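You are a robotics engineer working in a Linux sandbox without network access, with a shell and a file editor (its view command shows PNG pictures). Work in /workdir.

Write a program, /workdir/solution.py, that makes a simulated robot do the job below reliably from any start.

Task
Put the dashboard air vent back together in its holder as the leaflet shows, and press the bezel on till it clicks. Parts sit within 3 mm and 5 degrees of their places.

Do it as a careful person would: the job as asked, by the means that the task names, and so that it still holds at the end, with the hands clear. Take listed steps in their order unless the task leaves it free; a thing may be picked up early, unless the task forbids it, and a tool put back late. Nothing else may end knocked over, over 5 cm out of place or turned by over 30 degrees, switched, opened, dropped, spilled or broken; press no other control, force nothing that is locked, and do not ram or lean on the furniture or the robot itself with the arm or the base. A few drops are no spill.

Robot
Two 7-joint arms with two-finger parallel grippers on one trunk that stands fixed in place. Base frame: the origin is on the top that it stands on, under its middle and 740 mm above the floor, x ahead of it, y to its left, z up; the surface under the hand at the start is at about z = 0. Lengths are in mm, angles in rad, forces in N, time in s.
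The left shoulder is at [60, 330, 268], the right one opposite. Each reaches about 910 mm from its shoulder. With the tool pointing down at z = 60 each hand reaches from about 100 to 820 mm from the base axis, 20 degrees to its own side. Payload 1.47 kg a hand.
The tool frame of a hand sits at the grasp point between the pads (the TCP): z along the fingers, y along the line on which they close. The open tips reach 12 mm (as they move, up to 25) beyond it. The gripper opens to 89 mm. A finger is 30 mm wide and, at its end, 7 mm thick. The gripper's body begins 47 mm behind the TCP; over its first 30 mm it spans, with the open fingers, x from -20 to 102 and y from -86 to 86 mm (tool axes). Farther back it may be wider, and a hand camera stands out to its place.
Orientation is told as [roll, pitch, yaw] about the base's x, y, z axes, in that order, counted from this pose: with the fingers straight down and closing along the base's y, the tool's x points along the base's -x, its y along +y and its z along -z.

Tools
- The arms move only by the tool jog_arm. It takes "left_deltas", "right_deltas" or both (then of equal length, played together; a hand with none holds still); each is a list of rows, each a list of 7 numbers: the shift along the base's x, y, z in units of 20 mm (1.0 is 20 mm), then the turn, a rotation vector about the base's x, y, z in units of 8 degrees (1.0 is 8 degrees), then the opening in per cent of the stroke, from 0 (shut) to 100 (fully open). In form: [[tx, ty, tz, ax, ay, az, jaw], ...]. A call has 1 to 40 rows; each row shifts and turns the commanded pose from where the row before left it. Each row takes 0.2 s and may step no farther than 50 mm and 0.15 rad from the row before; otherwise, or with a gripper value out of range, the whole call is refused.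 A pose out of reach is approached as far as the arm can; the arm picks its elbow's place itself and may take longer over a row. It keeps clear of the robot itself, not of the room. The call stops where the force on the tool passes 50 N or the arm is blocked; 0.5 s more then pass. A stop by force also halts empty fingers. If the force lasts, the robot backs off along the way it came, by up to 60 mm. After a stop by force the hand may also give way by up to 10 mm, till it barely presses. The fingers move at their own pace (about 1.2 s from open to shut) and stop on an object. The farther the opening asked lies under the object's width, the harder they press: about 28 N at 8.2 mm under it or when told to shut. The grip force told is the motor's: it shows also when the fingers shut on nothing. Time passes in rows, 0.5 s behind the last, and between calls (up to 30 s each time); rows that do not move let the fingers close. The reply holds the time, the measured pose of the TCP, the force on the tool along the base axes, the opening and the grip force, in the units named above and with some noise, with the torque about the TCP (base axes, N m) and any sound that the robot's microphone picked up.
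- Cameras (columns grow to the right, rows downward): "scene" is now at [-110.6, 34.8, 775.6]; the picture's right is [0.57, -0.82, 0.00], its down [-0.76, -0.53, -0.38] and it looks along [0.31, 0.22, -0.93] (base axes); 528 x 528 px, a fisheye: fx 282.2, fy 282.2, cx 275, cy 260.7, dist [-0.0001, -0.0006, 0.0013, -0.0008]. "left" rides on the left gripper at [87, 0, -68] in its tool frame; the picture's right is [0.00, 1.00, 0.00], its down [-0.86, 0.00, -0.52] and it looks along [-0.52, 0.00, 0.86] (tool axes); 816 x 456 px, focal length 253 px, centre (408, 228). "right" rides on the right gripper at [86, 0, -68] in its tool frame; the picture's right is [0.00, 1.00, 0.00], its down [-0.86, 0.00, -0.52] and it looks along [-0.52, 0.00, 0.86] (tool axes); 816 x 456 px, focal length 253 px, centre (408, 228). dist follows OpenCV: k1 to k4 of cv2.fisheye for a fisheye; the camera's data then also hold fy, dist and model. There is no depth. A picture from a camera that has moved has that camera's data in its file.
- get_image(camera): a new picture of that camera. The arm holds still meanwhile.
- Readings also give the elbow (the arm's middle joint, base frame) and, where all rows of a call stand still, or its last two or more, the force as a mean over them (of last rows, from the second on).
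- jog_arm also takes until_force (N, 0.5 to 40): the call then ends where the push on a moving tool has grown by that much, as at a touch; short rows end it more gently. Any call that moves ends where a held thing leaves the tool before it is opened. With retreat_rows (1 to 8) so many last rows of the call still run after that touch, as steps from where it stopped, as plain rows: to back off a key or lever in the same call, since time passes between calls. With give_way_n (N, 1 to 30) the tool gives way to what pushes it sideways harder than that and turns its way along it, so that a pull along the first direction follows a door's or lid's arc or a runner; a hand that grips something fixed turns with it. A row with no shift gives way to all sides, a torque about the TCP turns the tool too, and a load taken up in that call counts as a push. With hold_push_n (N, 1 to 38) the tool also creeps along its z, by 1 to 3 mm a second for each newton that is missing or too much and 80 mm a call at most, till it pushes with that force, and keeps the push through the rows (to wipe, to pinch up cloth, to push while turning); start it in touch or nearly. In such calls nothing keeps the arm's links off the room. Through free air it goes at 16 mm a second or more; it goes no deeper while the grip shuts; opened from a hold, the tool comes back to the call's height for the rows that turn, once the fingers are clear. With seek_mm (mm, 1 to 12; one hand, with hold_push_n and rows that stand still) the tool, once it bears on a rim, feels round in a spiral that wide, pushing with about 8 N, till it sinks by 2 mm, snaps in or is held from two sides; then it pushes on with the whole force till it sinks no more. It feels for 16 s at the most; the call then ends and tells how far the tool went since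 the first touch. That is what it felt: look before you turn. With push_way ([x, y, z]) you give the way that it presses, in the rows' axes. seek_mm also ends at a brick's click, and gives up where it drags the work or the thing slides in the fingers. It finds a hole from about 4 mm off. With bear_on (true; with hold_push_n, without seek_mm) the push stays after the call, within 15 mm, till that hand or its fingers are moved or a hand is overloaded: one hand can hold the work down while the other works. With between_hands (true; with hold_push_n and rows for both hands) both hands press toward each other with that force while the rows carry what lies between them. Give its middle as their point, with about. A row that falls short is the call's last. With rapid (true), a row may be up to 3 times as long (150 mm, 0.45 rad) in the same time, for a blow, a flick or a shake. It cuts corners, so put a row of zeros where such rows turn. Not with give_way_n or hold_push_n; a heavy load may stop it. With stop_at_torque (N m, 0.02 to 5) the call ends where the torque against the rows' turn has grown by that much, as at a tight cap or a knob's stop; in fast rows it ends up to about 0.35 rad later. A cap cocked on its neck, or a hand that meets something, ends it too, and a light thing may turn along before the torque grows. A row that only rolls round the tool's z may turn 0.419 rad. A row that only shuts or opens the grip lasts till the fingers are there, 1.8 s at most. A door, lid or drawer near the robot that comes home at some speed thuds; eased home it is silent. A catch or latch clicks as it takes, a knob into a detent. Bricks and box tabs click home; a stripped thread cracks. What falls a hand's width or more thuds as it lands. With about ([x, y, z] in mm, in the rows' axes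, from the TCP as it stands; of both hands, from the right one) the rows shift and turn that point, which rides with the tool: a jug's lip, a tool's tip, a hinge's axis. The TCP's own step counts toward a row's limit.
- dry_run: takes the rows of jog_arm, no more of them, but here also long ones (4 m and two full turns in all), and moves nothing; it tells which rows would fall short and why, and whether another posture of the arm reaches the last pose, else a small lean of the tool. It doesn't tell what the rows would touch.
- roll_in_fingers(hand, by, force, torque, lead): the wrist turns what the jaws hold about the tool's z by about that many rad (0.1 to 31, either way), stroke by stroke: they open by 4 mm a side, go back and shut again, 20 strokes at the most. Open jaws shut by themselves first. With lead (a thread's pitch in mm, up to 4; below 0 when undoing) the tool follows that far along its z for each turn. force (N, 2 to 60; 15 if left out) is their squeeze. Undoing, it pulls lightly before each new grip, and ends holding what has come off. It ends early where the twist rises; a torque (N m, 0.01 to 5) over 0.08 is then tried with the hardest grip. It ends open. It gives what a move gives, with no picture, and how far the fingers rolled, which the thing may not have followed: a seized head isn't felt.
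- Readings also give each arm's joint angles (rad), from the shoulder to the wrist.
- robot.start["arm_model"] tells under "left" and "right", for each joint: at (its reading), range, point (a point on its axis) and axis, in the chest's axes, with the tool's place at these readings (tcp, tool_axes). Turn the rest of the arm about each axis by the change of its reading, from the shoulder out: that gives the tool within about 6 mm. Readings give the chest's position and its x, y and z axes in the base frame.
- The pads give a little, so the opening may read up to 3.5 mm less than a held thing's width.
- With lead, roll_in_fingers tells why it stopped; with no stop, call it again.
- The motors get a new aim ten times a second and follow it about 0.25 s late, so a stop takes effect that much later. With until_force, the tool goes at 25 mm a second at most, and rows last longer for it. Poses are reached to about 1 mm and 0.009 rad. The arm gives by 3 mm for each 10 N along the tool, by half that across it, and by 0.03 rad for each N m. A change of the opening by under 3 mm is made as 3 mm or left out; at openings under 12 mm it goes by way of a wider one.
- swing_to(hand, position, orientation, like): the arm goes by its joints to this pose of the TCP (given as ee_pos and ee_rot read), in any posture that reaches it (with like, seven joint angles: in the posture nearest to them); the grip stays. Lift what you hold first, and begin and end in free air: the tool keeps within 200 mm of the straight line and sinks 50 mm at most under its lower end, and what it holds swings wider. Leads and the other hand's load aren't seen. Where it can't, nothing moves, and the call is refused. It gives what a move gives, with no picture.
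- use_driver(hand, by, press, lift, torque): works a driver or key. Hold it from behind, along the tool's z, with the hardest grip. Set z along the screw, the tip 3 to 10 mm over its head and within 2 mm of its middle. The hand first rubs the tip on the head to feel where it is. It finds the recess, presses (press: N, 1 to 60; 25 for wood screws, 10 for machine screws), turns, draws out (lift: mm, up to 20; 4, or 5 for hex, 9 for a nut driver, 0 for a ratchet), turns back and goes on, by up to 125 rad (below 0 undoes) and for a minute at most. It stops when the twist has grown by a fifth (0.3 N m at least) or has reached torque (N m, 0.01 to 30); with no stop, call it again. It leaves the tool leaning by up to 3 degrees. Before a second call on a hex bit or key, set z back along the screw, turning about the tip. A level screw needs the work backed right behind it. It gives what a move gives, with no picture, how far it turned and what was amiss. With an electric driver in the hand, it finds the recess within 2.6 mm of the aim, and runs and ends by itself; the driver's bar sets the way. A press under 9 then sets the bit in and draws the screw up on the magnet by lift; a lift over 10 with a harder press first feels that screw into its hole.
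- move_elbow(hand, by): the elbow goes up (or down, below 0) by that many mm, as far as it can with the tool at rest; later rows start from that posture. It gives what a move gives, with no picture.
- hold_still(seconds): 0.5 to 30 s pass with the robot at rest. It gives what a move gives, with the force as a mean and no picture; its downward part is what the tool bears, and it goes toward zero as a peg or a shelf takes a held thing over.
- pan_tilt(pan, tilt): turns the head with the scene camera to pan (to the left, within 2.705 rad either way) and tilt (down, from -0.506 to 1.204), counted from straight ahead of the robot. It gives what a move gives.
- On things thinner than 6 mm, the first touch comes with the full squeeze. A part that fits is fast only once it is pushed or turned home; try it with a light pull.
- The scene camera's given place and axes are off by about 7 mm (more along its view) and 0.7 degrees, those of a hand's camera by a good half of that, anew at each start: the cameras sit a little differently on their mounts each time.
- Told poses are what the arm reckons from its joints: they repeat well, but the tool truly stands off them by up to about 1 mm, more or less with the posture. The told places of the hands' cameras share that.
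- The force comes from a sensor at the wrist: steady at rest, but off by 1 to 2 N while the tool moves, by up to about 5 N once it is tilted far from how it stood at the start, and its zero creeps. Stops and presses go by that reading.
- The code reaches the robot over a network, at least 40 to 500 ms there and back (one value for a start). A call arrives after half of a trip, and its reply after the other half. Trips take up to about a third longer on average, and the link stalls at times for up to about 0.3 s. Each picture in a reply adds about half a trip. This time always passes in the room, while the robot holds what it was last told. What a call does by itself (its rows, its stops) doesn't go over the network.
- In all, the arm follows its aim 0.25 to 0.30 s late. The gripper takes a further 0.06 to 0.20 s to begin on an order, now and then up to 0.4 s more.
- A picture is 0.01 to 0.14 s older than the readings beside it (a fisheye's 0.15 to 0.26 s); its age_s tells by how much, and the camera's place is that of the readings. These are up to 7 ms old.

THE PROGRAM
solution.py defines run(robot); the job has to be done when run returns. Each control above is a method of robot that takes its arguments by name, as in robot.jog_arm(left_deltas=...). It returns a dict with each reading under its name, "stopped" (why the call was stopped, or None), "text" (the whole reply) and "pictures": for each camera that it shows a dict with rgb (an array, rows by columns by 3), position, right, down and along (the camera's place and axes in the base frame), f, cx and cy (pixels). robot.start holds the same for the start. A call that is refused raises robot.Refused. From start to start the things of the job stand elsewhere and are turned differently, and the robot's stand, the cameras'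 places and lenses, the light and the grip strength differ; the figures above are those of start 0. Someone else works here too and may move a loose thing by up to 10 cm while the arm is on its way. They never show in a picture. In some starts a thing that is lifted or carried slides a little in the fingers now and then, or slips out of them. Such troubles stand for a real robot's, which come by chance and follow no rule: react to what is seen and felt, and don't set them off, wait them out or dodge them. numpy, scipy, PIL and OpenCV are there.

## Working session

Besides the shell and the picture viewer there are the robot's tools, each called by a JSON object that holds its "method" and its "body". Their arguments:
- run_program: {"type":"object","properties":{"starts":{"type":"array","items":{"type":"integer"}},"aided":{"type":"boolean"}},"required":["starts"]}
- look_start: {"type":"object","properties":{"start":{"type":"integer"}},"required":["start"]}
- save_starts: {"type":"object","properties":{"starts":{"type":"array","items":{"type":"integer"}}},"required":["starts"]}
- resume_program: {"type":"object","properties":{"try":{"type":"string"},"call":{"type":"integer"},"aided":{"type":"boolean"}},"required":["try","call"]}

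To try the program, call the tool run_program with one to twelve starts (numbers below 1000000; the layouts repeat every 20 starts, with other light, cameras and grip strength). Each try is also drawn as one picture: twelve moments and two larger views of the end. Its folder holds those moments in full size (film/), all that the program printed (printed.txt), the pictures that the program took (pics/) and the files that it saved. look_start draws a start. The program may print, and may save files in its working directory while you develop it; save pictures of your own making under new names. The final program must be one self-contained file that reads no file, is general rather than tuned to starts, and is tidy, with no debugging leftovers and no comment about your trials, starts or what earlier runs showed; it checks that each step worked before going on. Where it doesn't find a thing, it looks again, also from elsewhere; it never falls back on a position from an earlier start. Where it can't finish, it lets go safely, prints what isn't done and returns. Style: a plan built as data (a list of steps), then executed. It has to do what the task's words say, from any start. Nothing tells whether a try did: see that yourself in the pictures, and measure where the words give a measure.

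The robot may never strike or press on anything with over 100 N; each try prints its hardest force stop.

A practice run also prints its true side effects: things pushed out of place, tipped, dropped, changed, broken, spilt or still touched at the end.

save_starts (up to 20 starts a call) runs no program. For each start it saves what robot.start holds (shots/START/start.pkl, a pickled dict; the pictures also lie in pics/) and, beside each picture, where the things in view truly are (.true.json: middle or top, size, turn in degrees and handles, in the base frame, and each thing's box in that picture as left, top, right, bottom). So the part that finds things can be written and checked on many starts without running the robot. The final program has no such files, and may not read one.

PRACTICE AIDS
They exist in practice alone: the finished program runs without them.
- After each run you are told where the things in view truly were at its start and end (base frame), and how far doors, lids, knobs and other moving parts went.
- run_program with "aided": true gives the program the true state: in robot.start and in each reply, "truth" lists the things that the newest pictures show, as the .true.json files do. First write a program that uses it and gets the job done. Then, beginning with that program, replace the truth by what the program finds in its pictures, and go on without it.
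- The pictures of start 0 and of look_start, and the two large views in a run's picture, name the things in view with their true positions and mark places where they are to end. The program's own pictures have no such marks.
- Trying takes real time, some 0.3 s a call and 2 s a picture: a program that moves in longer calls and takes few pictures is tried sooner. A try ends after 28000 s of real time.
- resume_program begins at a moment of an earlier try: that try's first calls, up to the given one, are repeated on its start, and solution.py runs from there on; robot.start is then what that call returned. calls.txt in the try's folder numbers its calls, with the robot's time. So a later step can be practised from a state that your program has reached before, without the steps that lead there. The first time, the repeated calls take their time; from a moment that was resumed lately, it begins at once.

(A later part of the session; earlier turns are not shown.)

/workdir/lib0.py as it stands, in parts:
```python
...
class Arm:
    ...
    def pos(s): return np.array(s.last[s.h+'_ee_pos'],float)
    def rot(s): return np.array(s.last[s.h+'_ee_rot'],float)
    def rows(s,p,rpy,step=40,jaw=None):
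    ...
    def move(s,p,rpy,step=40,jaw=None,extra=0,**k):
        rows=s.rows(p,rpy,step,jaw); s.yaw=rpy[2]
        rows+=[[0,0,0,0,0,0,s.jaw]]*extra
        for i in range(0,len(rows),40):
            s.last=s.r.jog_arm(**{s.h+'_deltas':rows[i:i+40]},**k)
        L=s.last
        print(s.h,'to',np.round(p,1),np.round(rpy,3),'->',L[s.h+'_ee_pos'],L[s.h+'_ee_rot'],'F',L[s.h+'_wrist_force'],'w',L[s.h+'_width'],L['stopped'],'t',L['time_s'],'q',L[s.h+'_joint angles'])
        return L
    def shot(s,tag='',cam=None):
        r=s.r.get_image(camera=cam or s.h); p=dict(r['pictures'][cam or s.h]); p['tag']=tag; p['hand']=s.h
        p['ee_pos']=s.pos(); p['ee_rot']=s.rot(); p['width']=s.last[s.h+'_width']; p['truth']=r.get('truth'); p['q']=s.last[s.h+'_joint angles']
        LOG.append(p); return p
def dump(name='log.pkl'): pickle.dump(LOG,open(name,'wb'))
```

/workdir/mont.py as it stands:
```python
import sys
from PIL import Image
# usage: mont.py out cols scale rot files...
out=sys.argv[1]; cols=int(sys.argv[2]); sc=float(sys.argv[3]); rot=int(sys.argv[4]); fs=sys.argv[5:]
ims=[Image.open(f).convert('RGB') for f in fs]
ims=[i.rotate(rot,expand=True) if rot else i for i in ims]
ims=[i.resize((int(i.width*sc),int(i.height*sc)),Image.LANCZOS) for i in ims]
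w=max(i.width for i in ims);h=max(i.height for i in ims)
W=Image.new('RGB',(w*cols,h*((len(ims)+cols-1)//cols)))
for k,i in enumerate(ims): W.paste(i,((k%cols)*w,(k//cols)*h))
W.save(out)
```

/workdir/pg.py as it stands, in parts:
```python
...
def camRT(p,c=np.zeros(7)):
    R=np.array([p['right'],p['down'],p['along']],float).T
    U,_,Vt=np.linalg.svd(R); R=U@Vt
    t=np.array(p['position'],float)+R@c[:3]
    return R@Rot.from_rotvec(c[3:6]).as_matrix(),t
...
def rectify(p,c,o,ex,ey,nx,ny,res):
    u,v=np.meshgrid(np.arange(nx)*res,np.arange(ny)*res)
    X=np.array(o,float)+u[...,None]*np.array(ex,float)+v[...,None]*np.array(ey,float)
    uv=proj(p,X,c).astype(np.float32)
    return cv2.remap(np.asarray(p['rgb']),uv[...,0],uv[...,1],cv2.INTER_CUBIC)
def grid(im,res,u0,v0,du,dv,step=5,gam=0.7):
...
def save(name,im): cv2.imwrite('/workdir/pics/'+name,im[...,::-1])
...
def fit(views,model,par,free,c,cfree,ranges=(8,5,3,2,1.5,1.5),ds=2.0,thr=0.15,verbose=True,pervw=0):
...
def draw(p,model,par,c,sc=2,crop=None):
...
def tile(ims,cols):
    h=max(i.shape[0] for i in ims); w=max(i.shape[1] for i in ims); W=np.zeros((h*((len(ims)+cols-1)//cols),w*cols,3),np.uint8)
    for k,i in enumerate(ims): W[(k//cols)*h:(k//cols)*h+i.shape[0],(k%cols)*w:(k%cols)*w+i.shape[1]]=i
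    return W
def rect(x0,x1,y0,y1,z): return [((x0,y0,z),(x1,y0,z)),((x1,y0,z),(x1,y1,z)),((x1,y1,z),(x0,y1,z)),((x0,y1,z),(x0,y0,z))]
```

View /workdir/pics/m.png

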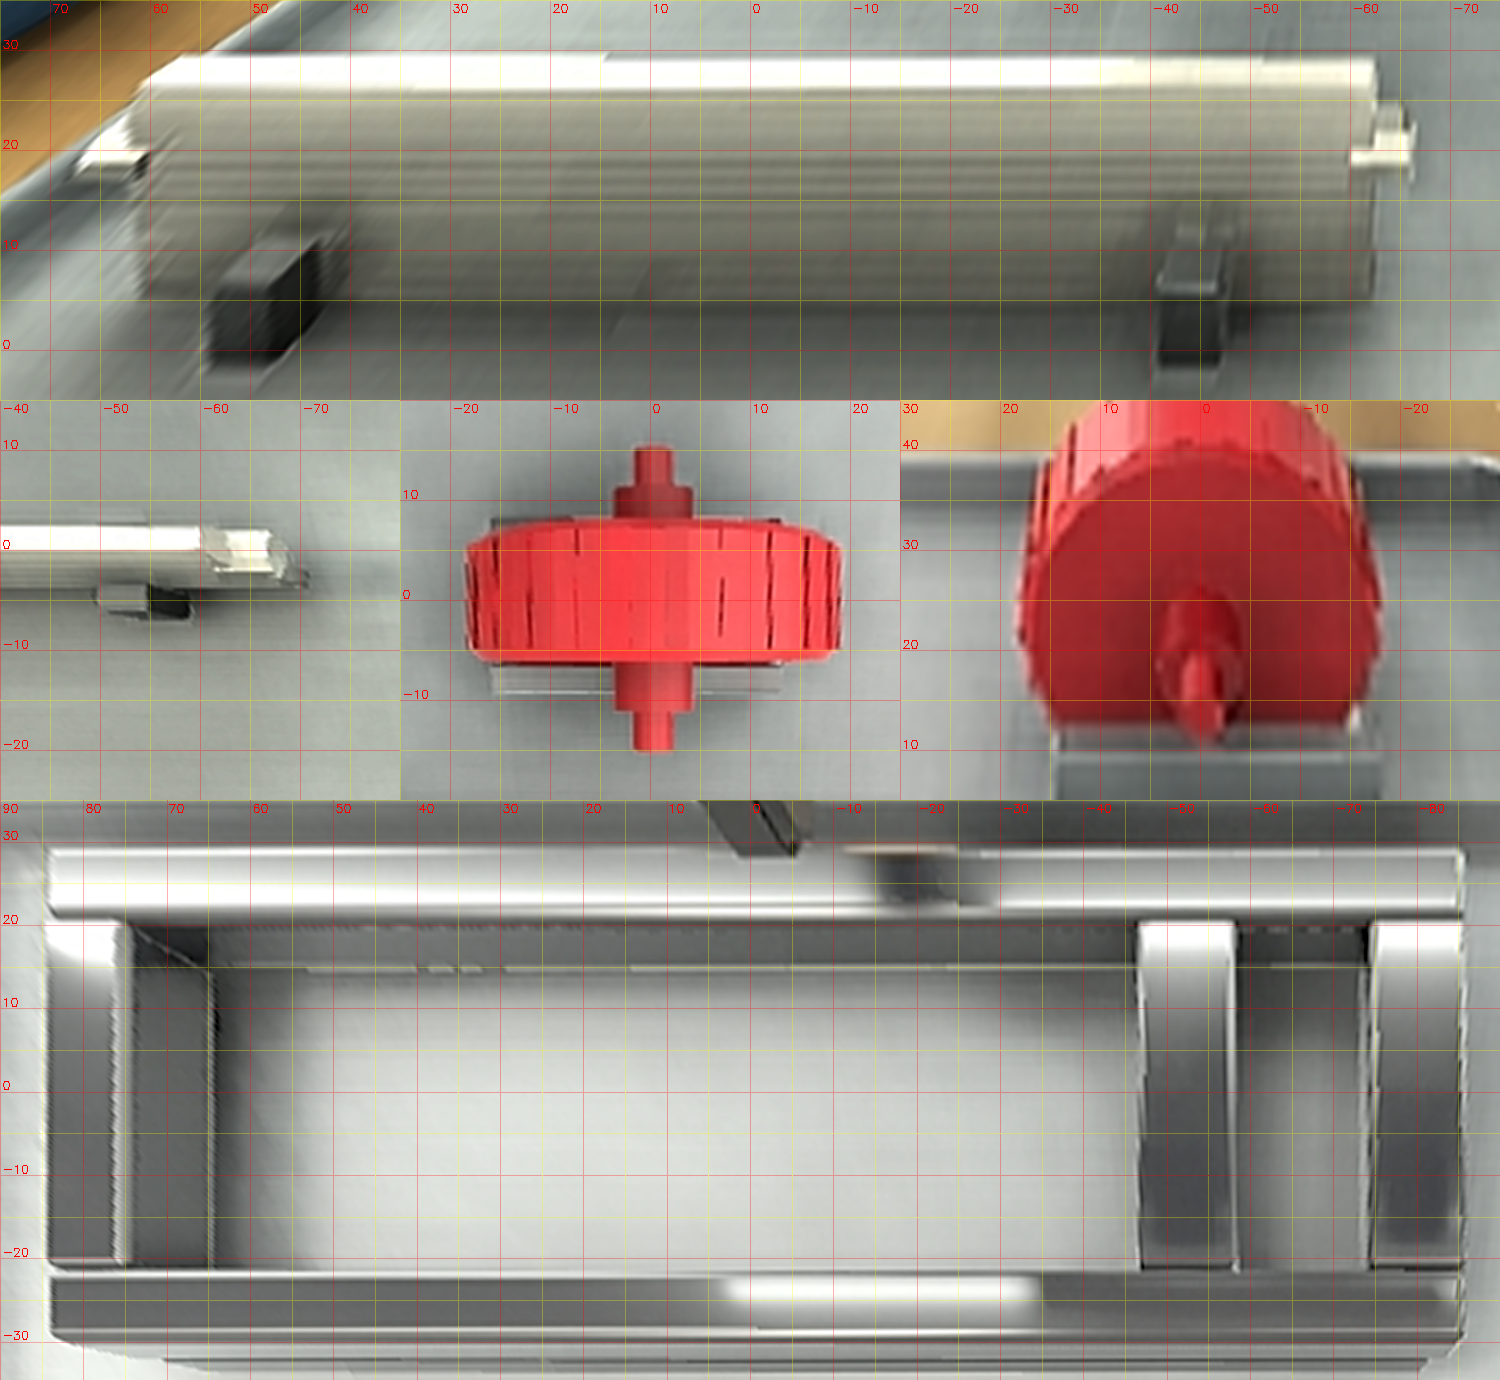

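```bash
cd /workdir; cat > m4.py <<'E'
from pg import *
L=pickle.load(open('runs/005_start0/log.pkl','rb'))
def blade(x,y,q,k):
    h=q[k+'h'];t=q[k+'t'];zt=q['zt']
    s=rect(x-t,x+t,y-h,y+h,zt)
    s+=[((x+a*t,y+b*h,zt),(x+a*t,y+b*h,q['zp']+2)) for a in(-1,1) for b in(-1,1)]
    b=[((x-t,y-h,4),(x+t,y+h,zt))]
    return s,b
def tray(x,y,hx,hy,z,zb):
    r=8
    s=[((x+a*hx,y-hy+r,z),(x+a*hx,y+hy-r,z)) for a in(-1,1)]+[((x-hx+r,y+a*hy,z),(x+hx-r,y+a*hy,z)) for a in(-1,1)]
    return s,[]
def model(q):
    S=[];B=[]
    for dx in(-45,0,45):
        for dy in(-42,42):
            s,b=blade(q['x']+dx,q['y']+dy,q,'s');S+=s;B+=b
    s,b=tray(q['x'],q['y'],q['hx'],q['hy'],q['tz'],0);S+=s
    return S,B
V=[L[i] for i in range(32,39)]
par=dict(x=250,y=390,sh=22,st=1.2,zt=26,zp=20,hx=75,hy=95,tz=11)
par,c=fit(V,model,par,['x','y'],np.zeros(7),[0,1,2,3,4,5],ranges=(14,12,10,8,5,3,2))
par,c=fit(V,model,par,['x','y','sh','st','hx','hy','tz'],c,[0,1,2,3,4,5],ranges=(3,2,1.5),pervw=3)
print({k:round(float(v),2) for k,v in par.items()},c.round(4)); np.save('c_left.npy',c)
r=0.1
a=grid(rectify(L[35],c,(par['x']+1.2,par['y']+42-35,35),(0,1,0),(0,0,-1),700,400,r),r,-35,35,1,-1,gam=1)
b=grid(rectify(L[33],c,(par['x']+15,par['y']+42-35,22),(0,1,0),(-1,0,0),700,400,r),r,-35,15,1,-1,gam=1)
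save('m.png',np.vstack([tile([draw(L[i],model,par,c,2,True) for i in (35,)],1)[:,:1400] if 0 else cv2.resize(draw(L[35],model,par,c,2,True),(1400,720)),np.hstack([a,b])]))
E
python3 m4.py
```

```text
14 3050 mad 1.899
12 3007 mad 1.527
10 2999 mad 1.36
8 2977 mad 1.214
5 2933 mad 0.976
3 2831 mad 0.895
2 2523 mad 0.67
3 2848 mad 0.391
2 2743 mad 0.298
1.5 2633 mad 0.201
[[ 2.6578e+02  2.0452e+02  8.9000e-01]
 [ 2.6555e+02  2.0507e+02  9.0000e-02]
 [ 2.8330e+02  2.0220e+01 -1.4000e-01]
 [ 2.8301e+02  1.8730e+01  1.0000e-02]
 [ 2.8301e+02  1.9390e+01 -1.6000e-01]
 [ 9.8520e+01 -3.3000e-01  2.9800e+00]
 [ 9.8900e+01  2.8600e+00  4.4000e-01]]
{'x': 431.92, 'y': 492.94, 'sh': 21.81, 'st': 1.14, 'zt': 26.0, 'zp': 20.0, 'hx': 73.35, 'hy': 91.01, 'tz': 14.35} [-8.67242e+01  8.51266e+01  5.77037e+01  7.00000e-03  2.00000e-04
 -1.60000e-03  0.00000e+00]
```

View /workdir/pics/m.png

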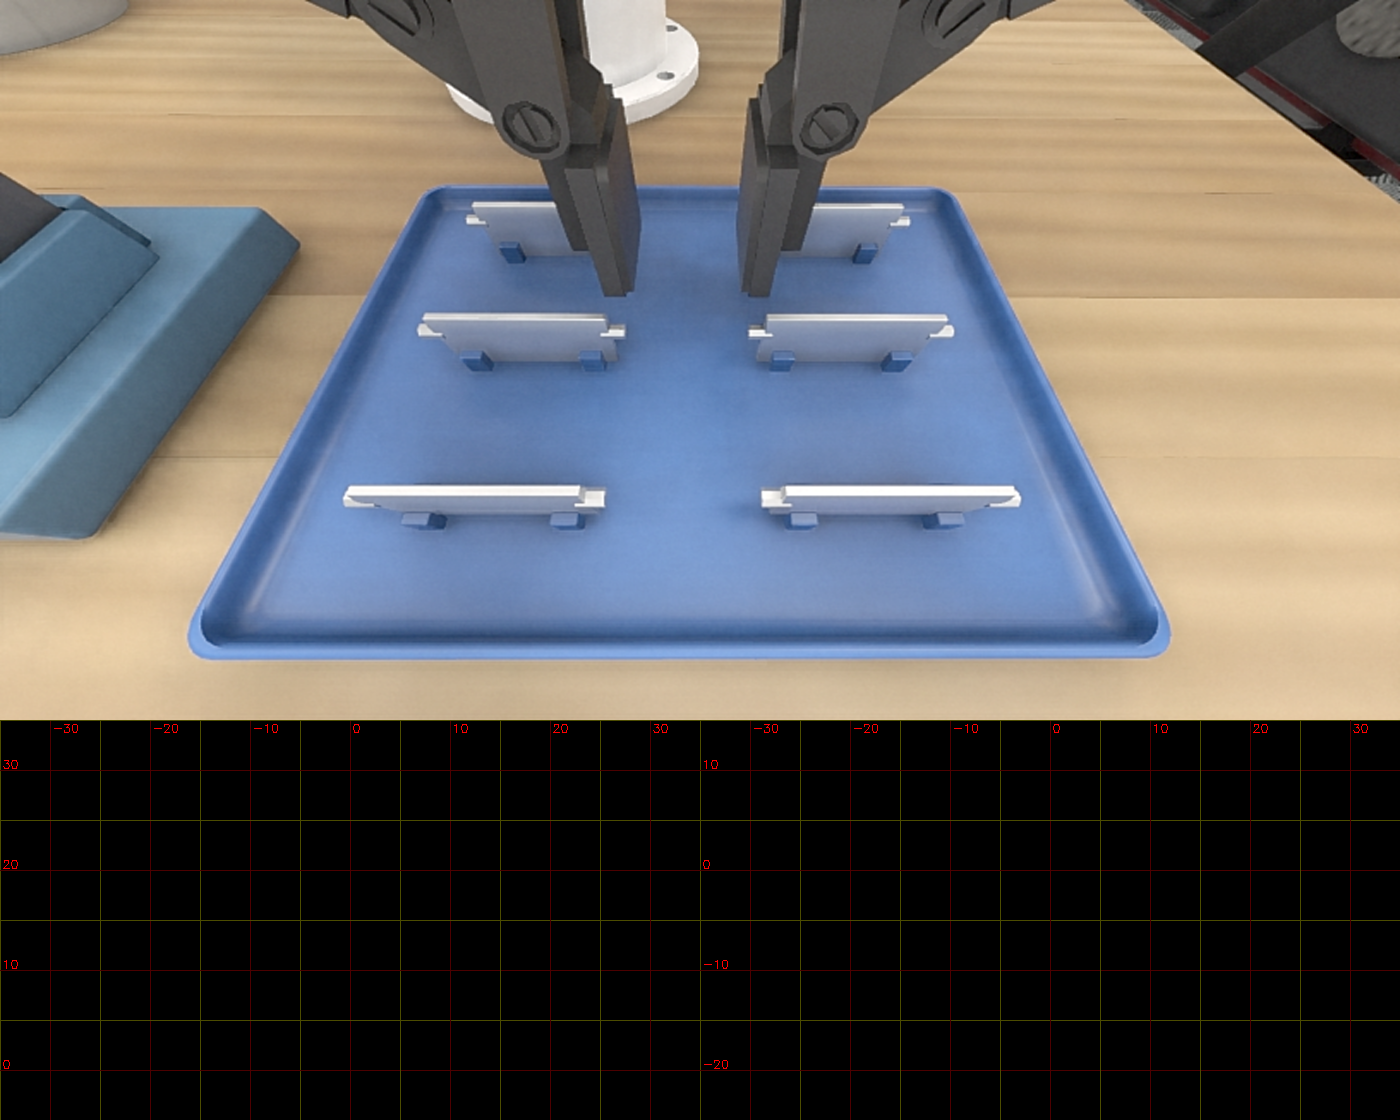

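```bash
cd /workdir; cat > m4b.py <<'E'
exec(open('m4.py').read().split('V=[')[0])
par=dict(x=250,y=390,sh=22,st=1.2,zt=26,zp=20,hx=75,hy=95,tz=11)
m0=lambda q:(model(q)[0][:-4],model(q)[1])
par,c=fit([L[35],L[36],L[34]],m0,par,[],np.zeros(7),[0,1,2],ranges=(14,12,10,8,5,3,2),verbose=False)
par,c=fit([L[35],L[36],L[34]],m0,par,['sh','st'],c,[0,1,2,3,4,5],ranges=(3,2,2))
print({k:round(float(v),2) for k,v in par.items()},c.round(4)); np.save('c_left.npy',c)
r=0.1
a=grid(rectify(L[35],c,(par['x']+1.2,par['y']+42-35,35),(0,1,0),(0,0,-1),700,400,r),r,-35,35,1,-1,gam=1)
b=grid(rectify(L[35],c,(par['x']+45+15,par['y']+42-35,22),(0,1,0),(-1,0,0),700,400,r),r,-35,15,1,-1,gam=1)
d=grid(rectify(L[35],c,(par['x']+85,par['y']-105,12),(0,1,0),(-1,0,0),1400,400,0.15),0.15,-105,85,1,-1,gam=1)
save('m.png',np.vstack([np.hstack([a,b]),d]))
E
python3 m4b.py
```

```text
3 630 mad 0.215
2 630 mad 0.233
2 630 mad 0.248
{'x': 250.0, 'y': 390.0, 'sh': 22.18, 'st': 1.09, 'zt': 26.0, 'zp': 20.0, 'hx': 75.0, 'hy': 95.0, 'tz': 11.0} [-2.7418e+00 -2.0805e+00  6.7589e+00  1.5000e-03 -1.0000e-04 -1.9000e-03
  0.0000e+00]
```

View /workdir/pics/m.png

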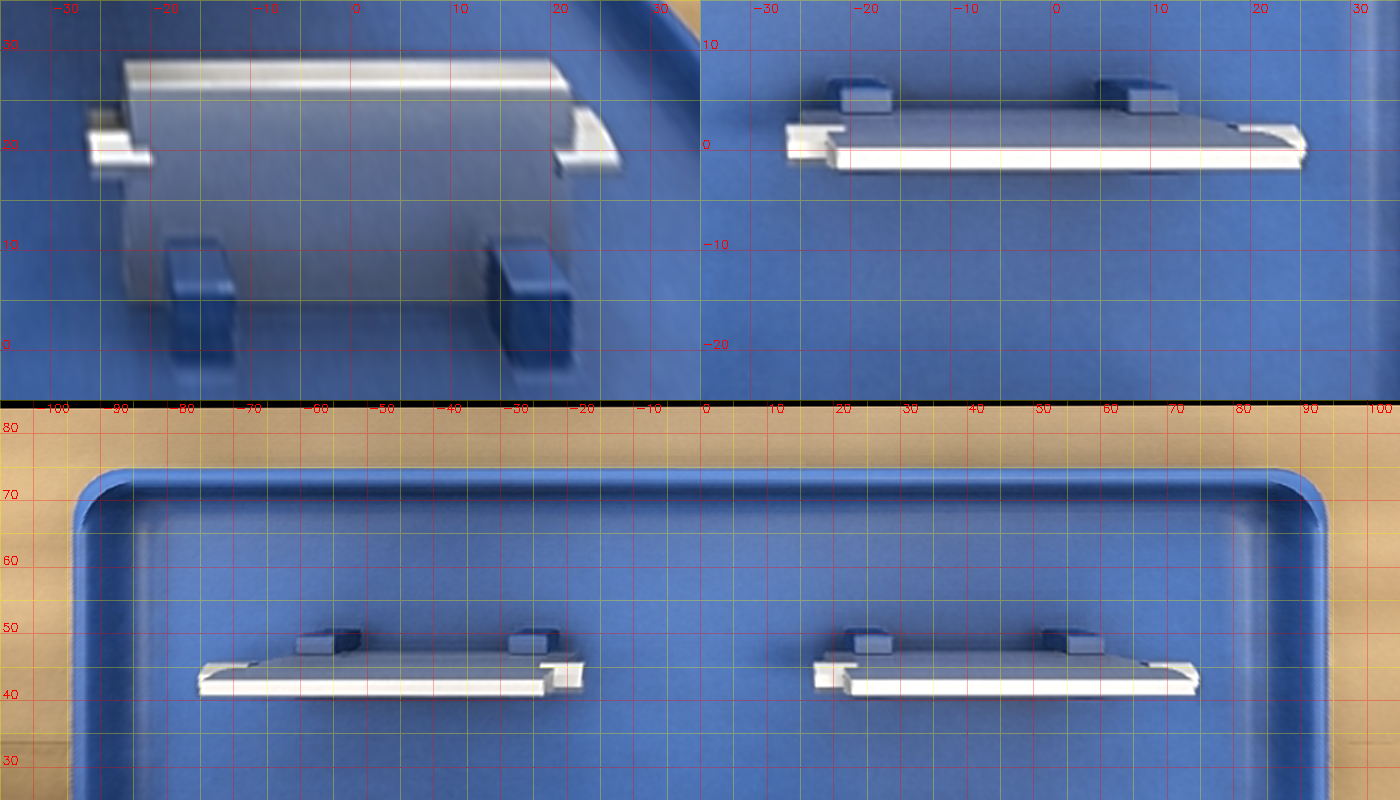

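```bash
cd /workdir; cat > kin.py <<'E'
import numpy as np, pickle, math
from scipy.spatial.transform import Rotation as Rot
PI=math.pi
R0=np.diag([-1.,1.,-1.])
def rmat(rpy): return Rot.from_euler('xyz',rpy).as_matrix()
def rod(a,t):
    K=np.array([[0,-a[2],a[1]],[a[2],0,-a[0]],[-a[1],a[0],0]]); return np.eye(3)+math.sin(t)*K+(1-math.cos(t))*K@K
class Kin:
    def __init__(s,start,hand):
        m=start['arm_model'][hand]; s.at=np.array(m['at']); s.rng=np.array(m['range'])
        s.P=np.array(m['point'])+np.array(start['chest position']); s.A=np.array(m['axis']); s.A/=np.linalg.norm(s.A,axis=1)[:,None]
        s.tcp=np.array(m['tcp'])+np.array(start['chest position']); s.T=np.array(m['tool_axes']).T
    def fk(s,q):
        R=np.eye(3);t=np.zeros(3);P=[];A=[]
        for i in range(7):
            p=R@s.P[i]+t;a=R@s.A[i];P.append(p);A.append(a)
            Q=rod(a,q[i]-s.at[i]);R=Q@R;t=Q@(t-p)+p
        return R@s.tcp+t,R@s.T,np.array(P),np.array(A)
    def ik(s,p,R,q0,pref=None,it=150):
        q=np.array(q0,float)
        for k in range(it):
            x,T,P,A=s.fk(q); e=np.r_[(p-x)/300,Rot.from_matrix(R@T.T).as_rotvec()]
            J=np.vstack([np.cross(A,x-P).T/300,A.T]); Ji=J.T@np.linalg.inv(J@J.T+1e-4*np.eye(6))
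            dq=Ji@e
            if pref is not None and k<it-30: dq+=(np.eye(7)-np.linalg.pinv(J)@J)@(pref-q)*0.3
            dq*=min(1,0.3/(abs(dq).max()+1e-9)); q=np.clip(q+dq,s.rng[:,0]+.02,s.rng[:,1]-.02)
            if abs(dq).max()<1e-5: break
        return q,np.linalg.norm(e)
if __name__=='__main__':
    np.set_printoptions(precision=2,suppress=True,linewidth=200)
    st=pickle.load(open('shots/0/start.pkl','rb')); L=pickle.load(open('runs/005_start0/log.pkl','rb'))
    K={h:Kin(st,h) for h in('left','right')}
    for i in (0,12,21,27,33,36): print(K[L[i]['hand']].fk(L[i]['q'])[0]-L[i]['ee_pos'])
    k=K['left']; print(k.fk(np.zeros(7))[2],k.fk(np.zeros(7))[3])
    print(K['right'].fk(np.zeros(7))[2],K['right'].fk(np.zeros(7))[3])
    for p,yaw in (([205,348,28],-PI/2),([205,348,28],PI/2),([149,445,28],-PI/2),([295,432,28],-PI/2),([250,217,90],PI),([200,317,90],PI),([200,212,90],PI)):
        az=-math.atan2(p[1]-330,p[0]-60)
        for sg in (1,-1):
            q0=np.array([az,-0.5,0,2.7,sg*2.7,-0.6,0])
            q,e=k.ik(np.array(p,float),rmat([0,0,yaw])@R0,q0,q0)
            print(p,round(yaw,2),q,round(e,4),'elbow',k.fk(q)[2][3],'wrist',k.fk(q)[2][5])
E
python3 kin.py
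```

```text
[ 0.45 -0.25  0.34]
[-0.18 -0.36 -0.32]
[-0.43  0.35  0.2 ]
[ 0.42 -0.23  0.3 ]
[-0.12  0.09 -0.03]
[-0.06 -0.45  0.09]
[[  60.1   330.    268.1 ]
 [  60.1   330.    268.1 ]
 [  60.14  330.04  561.11]
 [ 112.55  330.03  561.13]
 [  35.04  330.02  903.63]
 [  35.04  330.02  903.63]
 [ -41.04  329.93 1000.65]] [[ 0.  0. -1.]
 [ 0.  1.  0.]
 [ 0.  0. -1.]
 [-0.  1.  0.]
 [-0.  0. -1.]
 [ 0.  1.  0.]
 [ 0.  0. -1.]]
[[  60.1  -330.    268.1 ]
 [  60.1  -330.    268.1 ]
 [  60.05 -330.01  561.14]
 [ 112.64 -330.02  561.14]
 [  35.17 -330.09  903.62]
 [  35.17 -330.09  903.62]
 [ -40.84 -330.04 1000.54]] [[ 0.  0.  1.]
 [ 0.  1.  0.]
 [-0.  0.  1.]
 [ 0.  1.  0.]
 [-0. -0.  1.]
 [ 0.  1.  0.]
 [ 0. -0.  1.]]
[205, 348, 28] -1.57 [ 0.3  -0.11 -0.38  2.86  3.03 -0.38 -1.54] 0.0035 elbow [ 82.82 343.05 564.63] wrist [281.09 345.9  274.82]
[205, 348, 28] -1.57 [-0.3  -0.1   0.16  2.86 -3.03 -0.38 -1.75] 0.0771 elbow [ 84.64 329.02 564.77] wrist [280.2  361.76 274.95]
[205, 348, 28] 1.57 [ 0.07 -0.1  -0.17  2.86  3.03 -0.38  1.51] 0.072 elbow [ 83.51 337.39 564.77] wrist [281.21 352.3  274.94]
[205, 348, 28] 1.57 [-0.53 -0.1   0.36  2.86 -3.03 -0.38  1.31] 0.0095 elbow [ 85.19 323.41 564.65] wrist [278.41 367.85 274.82]
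[149, 445, 28] -1.57 [ 0.54 -0.43 -1.11  2.97  2.31 -0.53 -1.33] 0.0 elbow [ -2.33 422.36 544.13] wrist [222.98 427.07 274.82]
[149, 445, 28] -1.57 [-1.03 -0.1   0.11  2.86 -3.03 -0.38 -2.52] 0.0925 elbow [ 76.73 347.06 564.83] wrist [193.46 507.33 275.01]
[295, 432, 28] -1.57 [-0.93  0.23  0.61  2.49  2.86 -0.48 -1.65] 0.0 elbow [148.79 398.37 543.92] wrist [370.87 438.11 274.82]
[295, 432, 28] -1.57 [-0.23  0.2  -0.21  2.48 -3.03 -0.47 -2.09] 0.0187 elbow [163.04 365.01 545.22] wrist [361.21 469.56 274.83]
[250, 217, 90] 3.14 [ 2.16 -0.68 -1.26  2.68  2.28 -0.91 -1.54] 0.0 elbow [197.76 444.63 505.85] wrist [247.7  140.92 336.82]
[250, 217, 90] 3.14 [ 0.49 -0.08  0.05  2.57 -3.03 -0.65 -2.61] 0.1242 elbow [ 85.24 313.88 564.29] wrist [316.39 178.11 337.47]
[200, 317, 90] 3.14 [ 1.37 -0.73 -0.85  2.93  2.44 -0.88 -1.98] 0.0 elbow [ 64.14 503.63 509.87] wrist [230.19 247.13 336.82]
[200, 317, 90] 3.14 [-1.23 -0.77  0.87  2.94 -2.4  -0.91  2.11] 0.0 elbow [ 37.27 146.79 501.61] wrist [239.07 382.23 336.82]
[200, 212, 90] 3.14 [ 1.99 -0.5  -0.99  2.77  2.52 -0.77 -1.61] 0.0 elbow [147.44 417.82 538.8 ] wrist [202.7  135.93 336.82]
[200, 212, 90] 3.14 [ 0.53 -0.2   0.14  2.7  -3.03 -0.64 -2.51] 0.075 elbow [ 49.11 327.84 565.58] wrist [261.41 166.56 337.05]
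```

```bash
cd /workdir; (cat lib0.py; sed '/^if __name__/,$d' kin.py) > solution.py; cat >> solution.py <<'E'
def run(robot):
    np.set_printoptions(precision=3,suppress=True,linewidth=200)
    A=Arm(robot,'right'); B=Arm(robot,'left')
    K={h:Kin(robot.start,h) for h in('left','right')}
    A.move([300,0,200],[0,0,0],jaw=20)
    def raw(a,d,n=1,extra=0,**k):
        row=[d[0]/20/n,d[1]/20/n,d[2]/20/n,0,0,(np.degrees(d[3])/8/n if len(d)>3 else 0),a.jaw]
        a.last=robot.jog_arm(**{a.h+'_deltas':[row]*n+[[0,0,0,0,0,0,a.jaw]]*extra},**k); print('raw',d,n,extra,'->',a.pos(),a.rot(),a.last['time_s'])
    for i in range(3): raw(A,[0,0,0])
    for i in range(8): raw(A,[0.3,0,0])
    for i in range(8): raw(A,[-0.3,0,0])
    for i in range(4): raw(A,[0,0,0,0.003])
    for i in range(3): raw(A,[0,0,-20]); raw(A,[0,0,20])
    for i in range(3): raw(A,[0,0,-20],5,2); raw(A,[0,0,20],5,2)
    for i in range(3): A.last=robot.hold_still(seconds=0.5); print(A.pos(),A.rot())
    for i in range(4): A.move([300,10,180],[0,0,0])
    A.move([300,-200,250],[0,0,0],jaw=20)
    B.move([300,500,250],[0,0,-PI/2],jaw=15)
    def swing(a,p,rpy,like):
        try:
            a.last=robot.swing_to(hand=a.h,position=list(map(float,p)),orientation=list(map(float,rpy)),like=list(map(float,like))); a.yaw=a.rot()[2]
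            print('swing',p,a.pos(),a.rot(),a.last[a.h+'_joint angles'],a.last[a.h+'_elbow'],a.last['stopped'],a.last['time_s']); return True
        except robot.Refused as e: print('refused',p,e); return False
    def dry(a,p,yaw):
        r=robot.dry_run(**{a.h+'_deltas':a.rows(p,[0,0,yaw],step=30)}); print('dry',p,round(yaw,2),r['text'])
    q,e=K['left'].ik(np.array([230,390,150.]),rmat([0,0,-PI/2])@R0,[0.5,-.4,-1,2.9,2.4,-.6,-1.3],np.array([0.5,-.4,-1,2.9,2.4,-.6,-1.3])); print(q,e)
    if swing(B,[230,390,150],[0,0,-PI/2],q):
        B.shot('',cam='scene')
        for p in([205,348,28],[190,340,28],[149,445,28],[295,432,28],[250,217,90],[200,317,90],[200,540,28]):
            for y in(-PI/2,-PI,-1.5*PI): dry(B,p,y)
        B.move([205,348,60],[0,0,-PI/2]); B.shot(); B.shot('',cam='scene')
        B.move([250,348,160],[0,0,-PI/2]); B.move([250,217,130],[0,0,-PI]); B.shot(); B.shot('',cam='scene')
    dump()
E
```

```text
(no output)
```

{"method": "run_program", "body": {"starts": [0]}}

```text
start 0: the program ran to its end; ended at 60 s after 75 calls; force stops 0; side effects: none; picture: runs/006_start0/film.png
truly, at the start (base frame, mm): silver slat middle [205.0, 432.0, 15.0], turned -90.0 degrees; silver slat middle [250.0, 432.0, 15.0], turned -90.0 degrees; silver slat middle [295.0, 432.0, 15.0], turned -90.0 degrees; silver slat middle [205.0, 348.0, 15.0], turned -90.0 degrees; silver slat middle [250.0, 348.0, 15.0], turned -90.0 degrees; silver slat middle [295.0, 348.0, 15.0], turned -90.0 degrees; white vane middle [187.0, -76.0, 15.0], turned -90.0 degrees; white vane middle [227.0, -76.0, 15.0], turned -90.0 degrees; red thumb wheel middle [209.0, -194.0, 22.0], turned -90.0 degrees; black bezel middle [301.0, -110.0, 11.0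], turned -90.0 degrees; air vent leaflet middle [544.0, 52.0, 133.0], turned -93.0 degrees; vent housing middle [250.0, 150.0, 51.0], turned -90.0 degrees; vent holder middle [250.0, 150.0, 19.0], turned -90.0 degrees; grey parts tray middle [255.0, -110.0, 7.0], turned -90.0 degrees; garage door section middle [826.0, 39.0, 427.0], turned to -0.0 degrees (shut 0.0, open 95.0)
truly, at the end (base frame, mm): silver slat middle [205.0, 432.0, 15.0], turned -90.0 degrees; silver slat middle [250.0, 432.0, 15.0], turned -90.0 degrees; silver slat middle [295.0, 432.0, 15.0], turned -90.0 degrees; silver slat middle [205.0, 348.0, 15.0], turned -90.0 degrees; silver slat middle [250.0, 348.0, 15.0], turned -90.0 degrees; silver slat middle [295.0, 348.0, 15.0], turned -90.0 degrees; white vane middle [187.0, -76.0, 15.0], turned -90.0 degrees; white vane middle [227.0, -76.0, 15.0], turned -90.0 degrees; red thumb wheel middle [209.0, -194.0, 22.0], turned -90.0 degrees; black bezel middle [301.0, -110.0, 11.0], turned -90.0 degrees; vent housing middle [250.0, 150.0, 51.0], turned -90.0 degrees; vent holder middle [250.0, 150.0, 19.0], turned -90.0 degrees; blue parts tray middle [250.0, 390.0, 6.0], turned -90.0 degrees; grey parts tray middle [255.0, -110.0, 7.0], turned -90.0 degrees; air vent leaflet middle [544.0, 52.0, 133.0], turned -93.0 degrees; teal towel middle [503.0, -395.0, 20.0], its own corners [[523.0, -391.0, 1.0], [573.0, -454.0, 1.0], [517.0, -434.0, 51.0], [436.0, -300.0, 1.0]], 29% lying open
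truly, parts that move: garage door section turns from 0 (shut) to 95 (open) degrees: -0 at the start, -0 to -0 on the way, -0 at the end
left hand would fall short: row 23, 24 (row 23: the arm would meet the robot's body; short by 4.0 mm and 0.087 rad; another posture of the arm reaches the last pose)
dry [190, 340, 28] -1.57 left hand would fall short: row 5 (row 5: the arm would meet the robot's body; short by 28.0 mm and 0.0 rad; no clear posture reaches the last pose from here; it does with the tool turned by [0.0, 0.262, 0.0] rad about the base axes)
dry [190, 340, 28] -3.14 every row is in reach
dry [190, 340, 28] -4.71 left hand would fall short: row 21, 22, 23, 24 (row 21: the arm would meet the robot's body; short by 5.0 mm and 0.122 rad; no clear posture reaches the last pose from here; it does with the tool turned by [0.0, 0.262, 0.0] rad about the base axes)
dry [149, 445, 28] -1.57 every row is in reach
dry [149, 445, 28] -3.14 every row is in reach
dry [149, 445, 28] -4.71 left hand would fall short: row 19, 20, 21, 22, 23, 24 (row 19: the arm would meet the robot's body; short by 6.0 mm and 0.122 rad; another posture of the arm reaches the last pose)
dry [295, 432, 28] -1.57 every row is in reach
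dry [295, 432, 28] -3.14 every row is in reach
dry [295, 432, 28] -4.71 left hand would fall short: row 21, 22, 23, 24 (row 21: joint 6, 7 at its end (1 is at the shoulder); short by 6.0 mm and 0.122 rad; another posture of the arm reaches the last pose)
dry [250, 217, 90] -1.57 every row is in reach
dry [250, 217, 90] -3.14 every row is in reach
dry [250, 217, 90] -4.71 every row is in reach
dry [200, 317, 90] -1.57 every row is in reach
dry [200, 317, 90] -3.14 every row is in reach
dry [200, 317, 90] -4.71 every row is in reach
dry [200, 540, 28] -1.57 every row is in reach
dry [200, 540, 28] -3.14 every row is in reach
dry [200, 540, 28] -4.71 left hand would fall short: row 18, 19, 20, 21, 22, 23, 24 (row 18: joint 6, 7 at its end (1 is at the shoulder); short by 9.0 mm and 0.122 rad; another posture of the arm reaches the last pose)
left to [205 348  60] [ 0.     0.    -1.571] -> [204.8, 349.2, 60.5] [-0.002, 0.002, -1.573] F [-0.1, 0.3, 0.0] w 13.3 None t 55.6 q [0.778, -0.34, -0.695, 2.88, 2.728, -0.569, -1.107]
left to [250 348 160] [ 0.     0.    -1.571] -> [250.3, 347.4, 160.2] [0.0, 0.0, -1.564] F [-0.1, 0.0, -0.3] w 13.3 None t 57.0 q [0.806, -0.476, -0.654, 2.611, 2.791, -0.948, -1.147]
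left to [250 217 130] [ 0.     0.    -3.142] -> [251.2, 216.3, 130.2] [0.002, -0.002, 3.141] F [0.2, 0.2, -0.5] w 13.3 None t 60.0 q [1.55, -0.291, -0.857, 2.545, 2.843, -0.813, -2.218]
```

```bash
cd /workdir; cut -c1-230 runs/006_start0/printed.txt | head -52; cd runs/006_start0/pics; ls *.png; python3 ../../../mont.py /workdir/pics/m.png 3 1.2 0 $(ls *_scene.png | tail -3)
```

```text
right to [300   0 200] [0 0 0] -> [299.5, -0.6, 200.0] [-0.002, -0.002, -0.002] F [0.1, 0.4, -0.2] w 17.7 None t 1.6 q [0.602, -0.183, 0.328, 2.311, 0.066, 1.005, -2.251]
raw [0, 0, 0] 1 0 -> [299.5  -0.6 200. ] [-0.002  0.    -0.002] 2.4
raw [0, 0, 0] 1 0 -> [299.6  -0.6 200. ] [-0.002  0.    -0.002] 3.2
raw [0, 0, 0] 1 0 -> [299.5  -0.6 200. ] [-0.002  0.    -0.002] 4.0
raw [0.3, 0, 0] 1 0 -> [299.5  -0.6 200. ] [-0.002  0.    -0.002] 4.8
raw [0.3, 0, 0] 1 0 -> [300.7   0.2 200.1] [-0.002  0.    -0.002] 5.6
raw [0.3, 0, 0] 1 0 -> [300.6   0.2 199.9] [-0.002  0.    -0.002] 6.4
raw [0.3, 0, 0] 1 0 -> [300.6   0.2 200. ] [-0.002  0.    -0.002] 7.2
raw [0.3, 0, 0] 1 0 -> [300.6   0.2 200. ] [-0.002  0.    -0.002] 8.0
raw [0.3, 0, 0] 1 0 -> [302.  -0. 200.] [-0.002  0.    -0.002] 8.8
raw [0.3, 0, 0] 1 0 -> [301.9   0.1 199.9] [-0.002  0.    -0.002] 9.6
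raw [0.3, 0, 0] 1 0 -> [301.8   0.1 199.9] [-0.002  0.    -0.002] 10.4
raw [-0.3, 0, 0] 1 0 -> [301.8   0.1 199.9] [-0.002  0.    -0.002] 11.2
raw [-0.3, 0, 0] 1 0 -> [301.9   0.1 199.9] [-0.002  0.    -0.002] 12.0
raw [-0.3, 0, 0] 1 0 -> [301.9   0.1 199.9] [-0.002  0.    -0.002] 12.8
raw [-0.3, 0, 0] 1 0 -> [300.3   0.3 199.8] [-0.002  0.    -0.002] 13.7
raw [-0.3, 0, 0] 1 0 -> [300.5   0.3 199.9] [-0.002  0.    -0.002] 14.5
raw [-0.3, 0, 0] 1 0 -> [300.5   0.3 199.9] [-0.002  0.    -0.002] 15.3
raw [-0.3, 0, 0] 1 0 -> [300.5   0.3 199.9] [-0.002  0.    -0.002] 16.1
raw [-0.3, 0, 0] 1 0 -> [299.6  -0.5 199.7] [-0.002  0.001 -0.002] 16.9
raw [0, 0, 0, 0.003] 1 0 -> [299.7  -0.4 199.8] [-0.002  0.    -0.002] 17.7
raw [0, 0, 0, 0.003] 1 0 -> [299.7  -0.5 199.7] [-0.002  0.     0.007] 18.5
raw [0, 0, 0, 0.003] 1 0 -> [299.6  -0.5 199.7] [-0.002  0.     0.007] 19.3
raw [0, 0, 0, 0.003] 1 0 -> [299.7  -0.5 199.7] [-0.002  0.     0.007] 20.1
raw [0, 0, -20] 1 0 -> [299.6  -0.3 180.2] [-0.002  0.002  0.007] 20.9
raw [0, 0, 20] 1 0 -> [299.6  -0.2 199.8] [0.    0.    0.007] 21.7
raw [0, 0, -20] 1 0 -> [299.5   0.1 180.4] [-0.002  0.002  0.007] 22.7
raw [0, 0, 20] 1 0 -> [299.5  -0.1 200.2] [0.    0.    0.007] 23.5
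raw [0, 0, -20] 1 0 -> [299.7  -0.2 179.6] [-0.002  0.002  0.007] 24.3
raw [0, 0, 20] 1 0 -> [299.5  -0.3 200.7] [0.    0.    0.007] 25.1
raw [0, 0, -20] 5 2 -> [299.8  -0.4 179.9] [-0.002  0.002  0.007] 27.1
raw [0, 0, 20] 5 2 -> [299.7   0.1 200. ] [-0.002  0.     0.007] 29.2
raw [0, 0, -20] 5 2 -> [299.8  -0.1 180.2] [-0.002  0.002  0.007] 31.2
raw [0, 0, 20] 5 2 -> [299.9  -0.1 200.5] [-0.002  0.     0.007] 33.1
raw [0, 0, -20] 5 2 -> [300.   -0.1 180. ] [-0.002  0.002  0.007] 35.2
raw [0, 0, 20] 5 2 -> [300.   -0.1 200.3] [-0.002  0.     0.007] 37.2
[300.   -0.1 200.2] [-0.002  0.     0.007]
[300.   -0.1 200.3] [-0.002  0.     0.007]
[300.   -0.1 200.2] [-0.002  0.     0.007]
right to [300  10 180] [0 0 0] -> [299.6, 10.5, 180.0] [0.0, -0.002, 0.005] F [-0.1, 0.2, 0.4] w 17.7 None t 41.2 q [0.611, -0.126, 0.339, 2.316, 0.051, 0.944, -2.231]
right to [300  10 180] [0 0 0] -> [300.2, 9.4, 180.1] [0.002, -0.001, -0.003] F [-0.2, 0.3, 0.2] w 17.7 None t 42.0 q [0.609, -0.129, 0.339, 2.32, 0.052, 0.941, -2.224]
right to [300  10 180] [0 0 0] -> [299.6, 10.4, 179.6] [-0.002, 0.003, 0.001] F [-0.4, -0.2, 0.0] w 17.7 None t 42.9 q [0.611, -0.122, 0.339, 2.313, 0.052, 0.949, -2.227]
right to [300  10 180] [0 0 0] -> [300.2, 9.6, 179.7] [-0.002, 0.002, 0.001] F [0.1, 0.1, 0.1] w 17.7 None t 43.7 q [0.609, -0.126, 0.337, 2.316, 0.052, 0.946, -2.229]
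right to [ 300 -200  250] [0 0 0] -> [299.7, -200.1, 250.3] [0.005, -0.002, 0.003] F [0.0, 0.1, 0.2] w 17.7 None t 45.5 q [0.497, -0.723, -0.002, 2.59, 0.002, 1.271, -2.651]
left to [300 500 250] [ 0.     0.    -1.571] -> [300.1, 499.9, 249.9] [-0.004, -0.003, -1.571] F [-0.1, -0.1, 0.0] w 13.3 None t 48.5 q [-0.904, -0.649, 0.236, 2.531, 0.15, 1.253, 0.808]
[ 0.673 -0.552 -0.711  2.673  2.708 -0.951 -1.268] 4.277284154210265e-11
swing [230, 390, 150] [229.6 389.4 149.8] [ 0.     0.    -1.574] [0.693, -0.562, -0.721, 2.677, 2.697, -0.956, -1.251] [-12.0, 434.9, 536.9] None 52.5
dry [205, 348, 28] -1.57 every row is in reach
dry [205, 348, 28] -3.14 every row is in reach
dry [205, 348, 28] -4.71 left hand would fall short: row 23, 24 (row 23: the arm would meet the robot's body; short by 4.0 mm and 0.087 rad; another posture of the arm reaches the last pose)
dry [190, 340, 28] -1.57 left hand would fall short: row 5 (row 5: the arm would meet the robot's body; short by 28.0 mm and 0.0 rad; no clear posture reaches the last pose from here; it does with the tool turned by [0.0, 0.262, 0
dry [190, 340, 28] -3.14 every row is in reach
000_left.png
000_right.png
000_scene.png
056_scene.png
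079_left.png
080_scene.png
083_left.png
084_scene.png
```

View /workdir/pics/m.png

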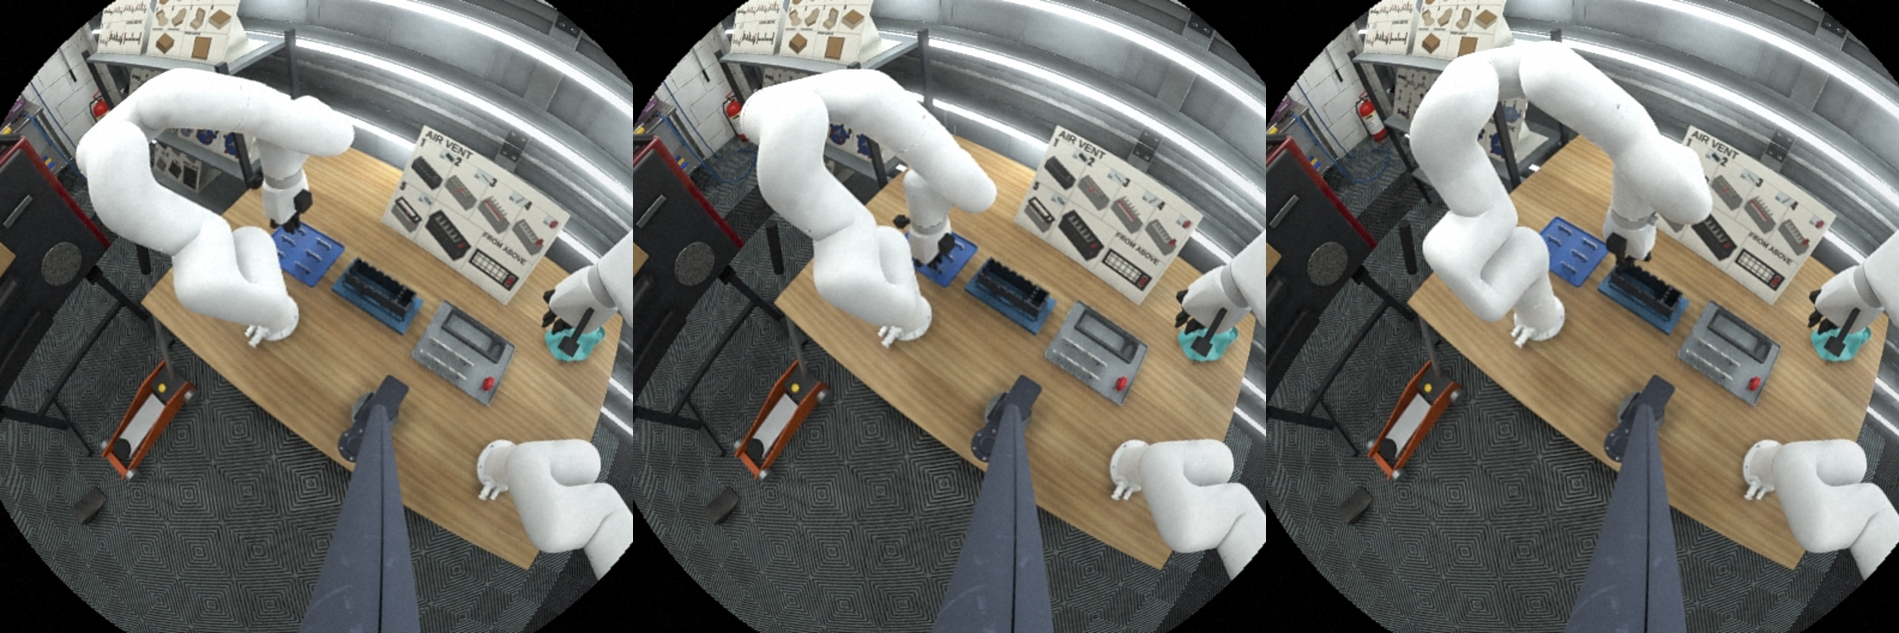

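```bash
cd /workdir; cat > m5.py <<'E'
from pg import *
from kin import rmat,R0
L=pickle.load(open('runs/005_start0/log.pkl','rb'))
out=[]
for i,c in((16,np.load('c_right.npy')),(35,np.load('c_left.npy'))):
    p=L[i]; R=rmat(p['ee_rot'])@R0; t=p['ee_pos']
    Rc,tc=camRT(p); print('cam in tool',R.T@(tc-t),(R.T@Rc).round(4))
    r=0.1
    out.append(grid(rectify(p,c,t+R@np.array([15,-70,-30]),R[:,1],R[:,2],1400,650,r),r,-70,-30,1,1,gam=0.5))
save('m.png',np.vstack(out))
E
python3 m5.py
```

```text
cam in tool [ 8.70352447e+01 -8.23007965e-02 -6.75260647e+01] [[-2.000e-04 -8.553e-01 -5.181e-01]
 [ 1.000e+00 -1.000e-04 -1.000e-04]
 [ 0.000e+00 -5.181e-01  8.553e-01]]
cam in tool [ 87.07047626  -0.60844763 -67.55036606] [[-1.400e-03 -8.558e-01 -5.173e-01]
 [ 1.000e+00 -1.100e-03 -9.000e-04]
 [ 2.000e-04 -5.173e-01  8.558e-01]]
```

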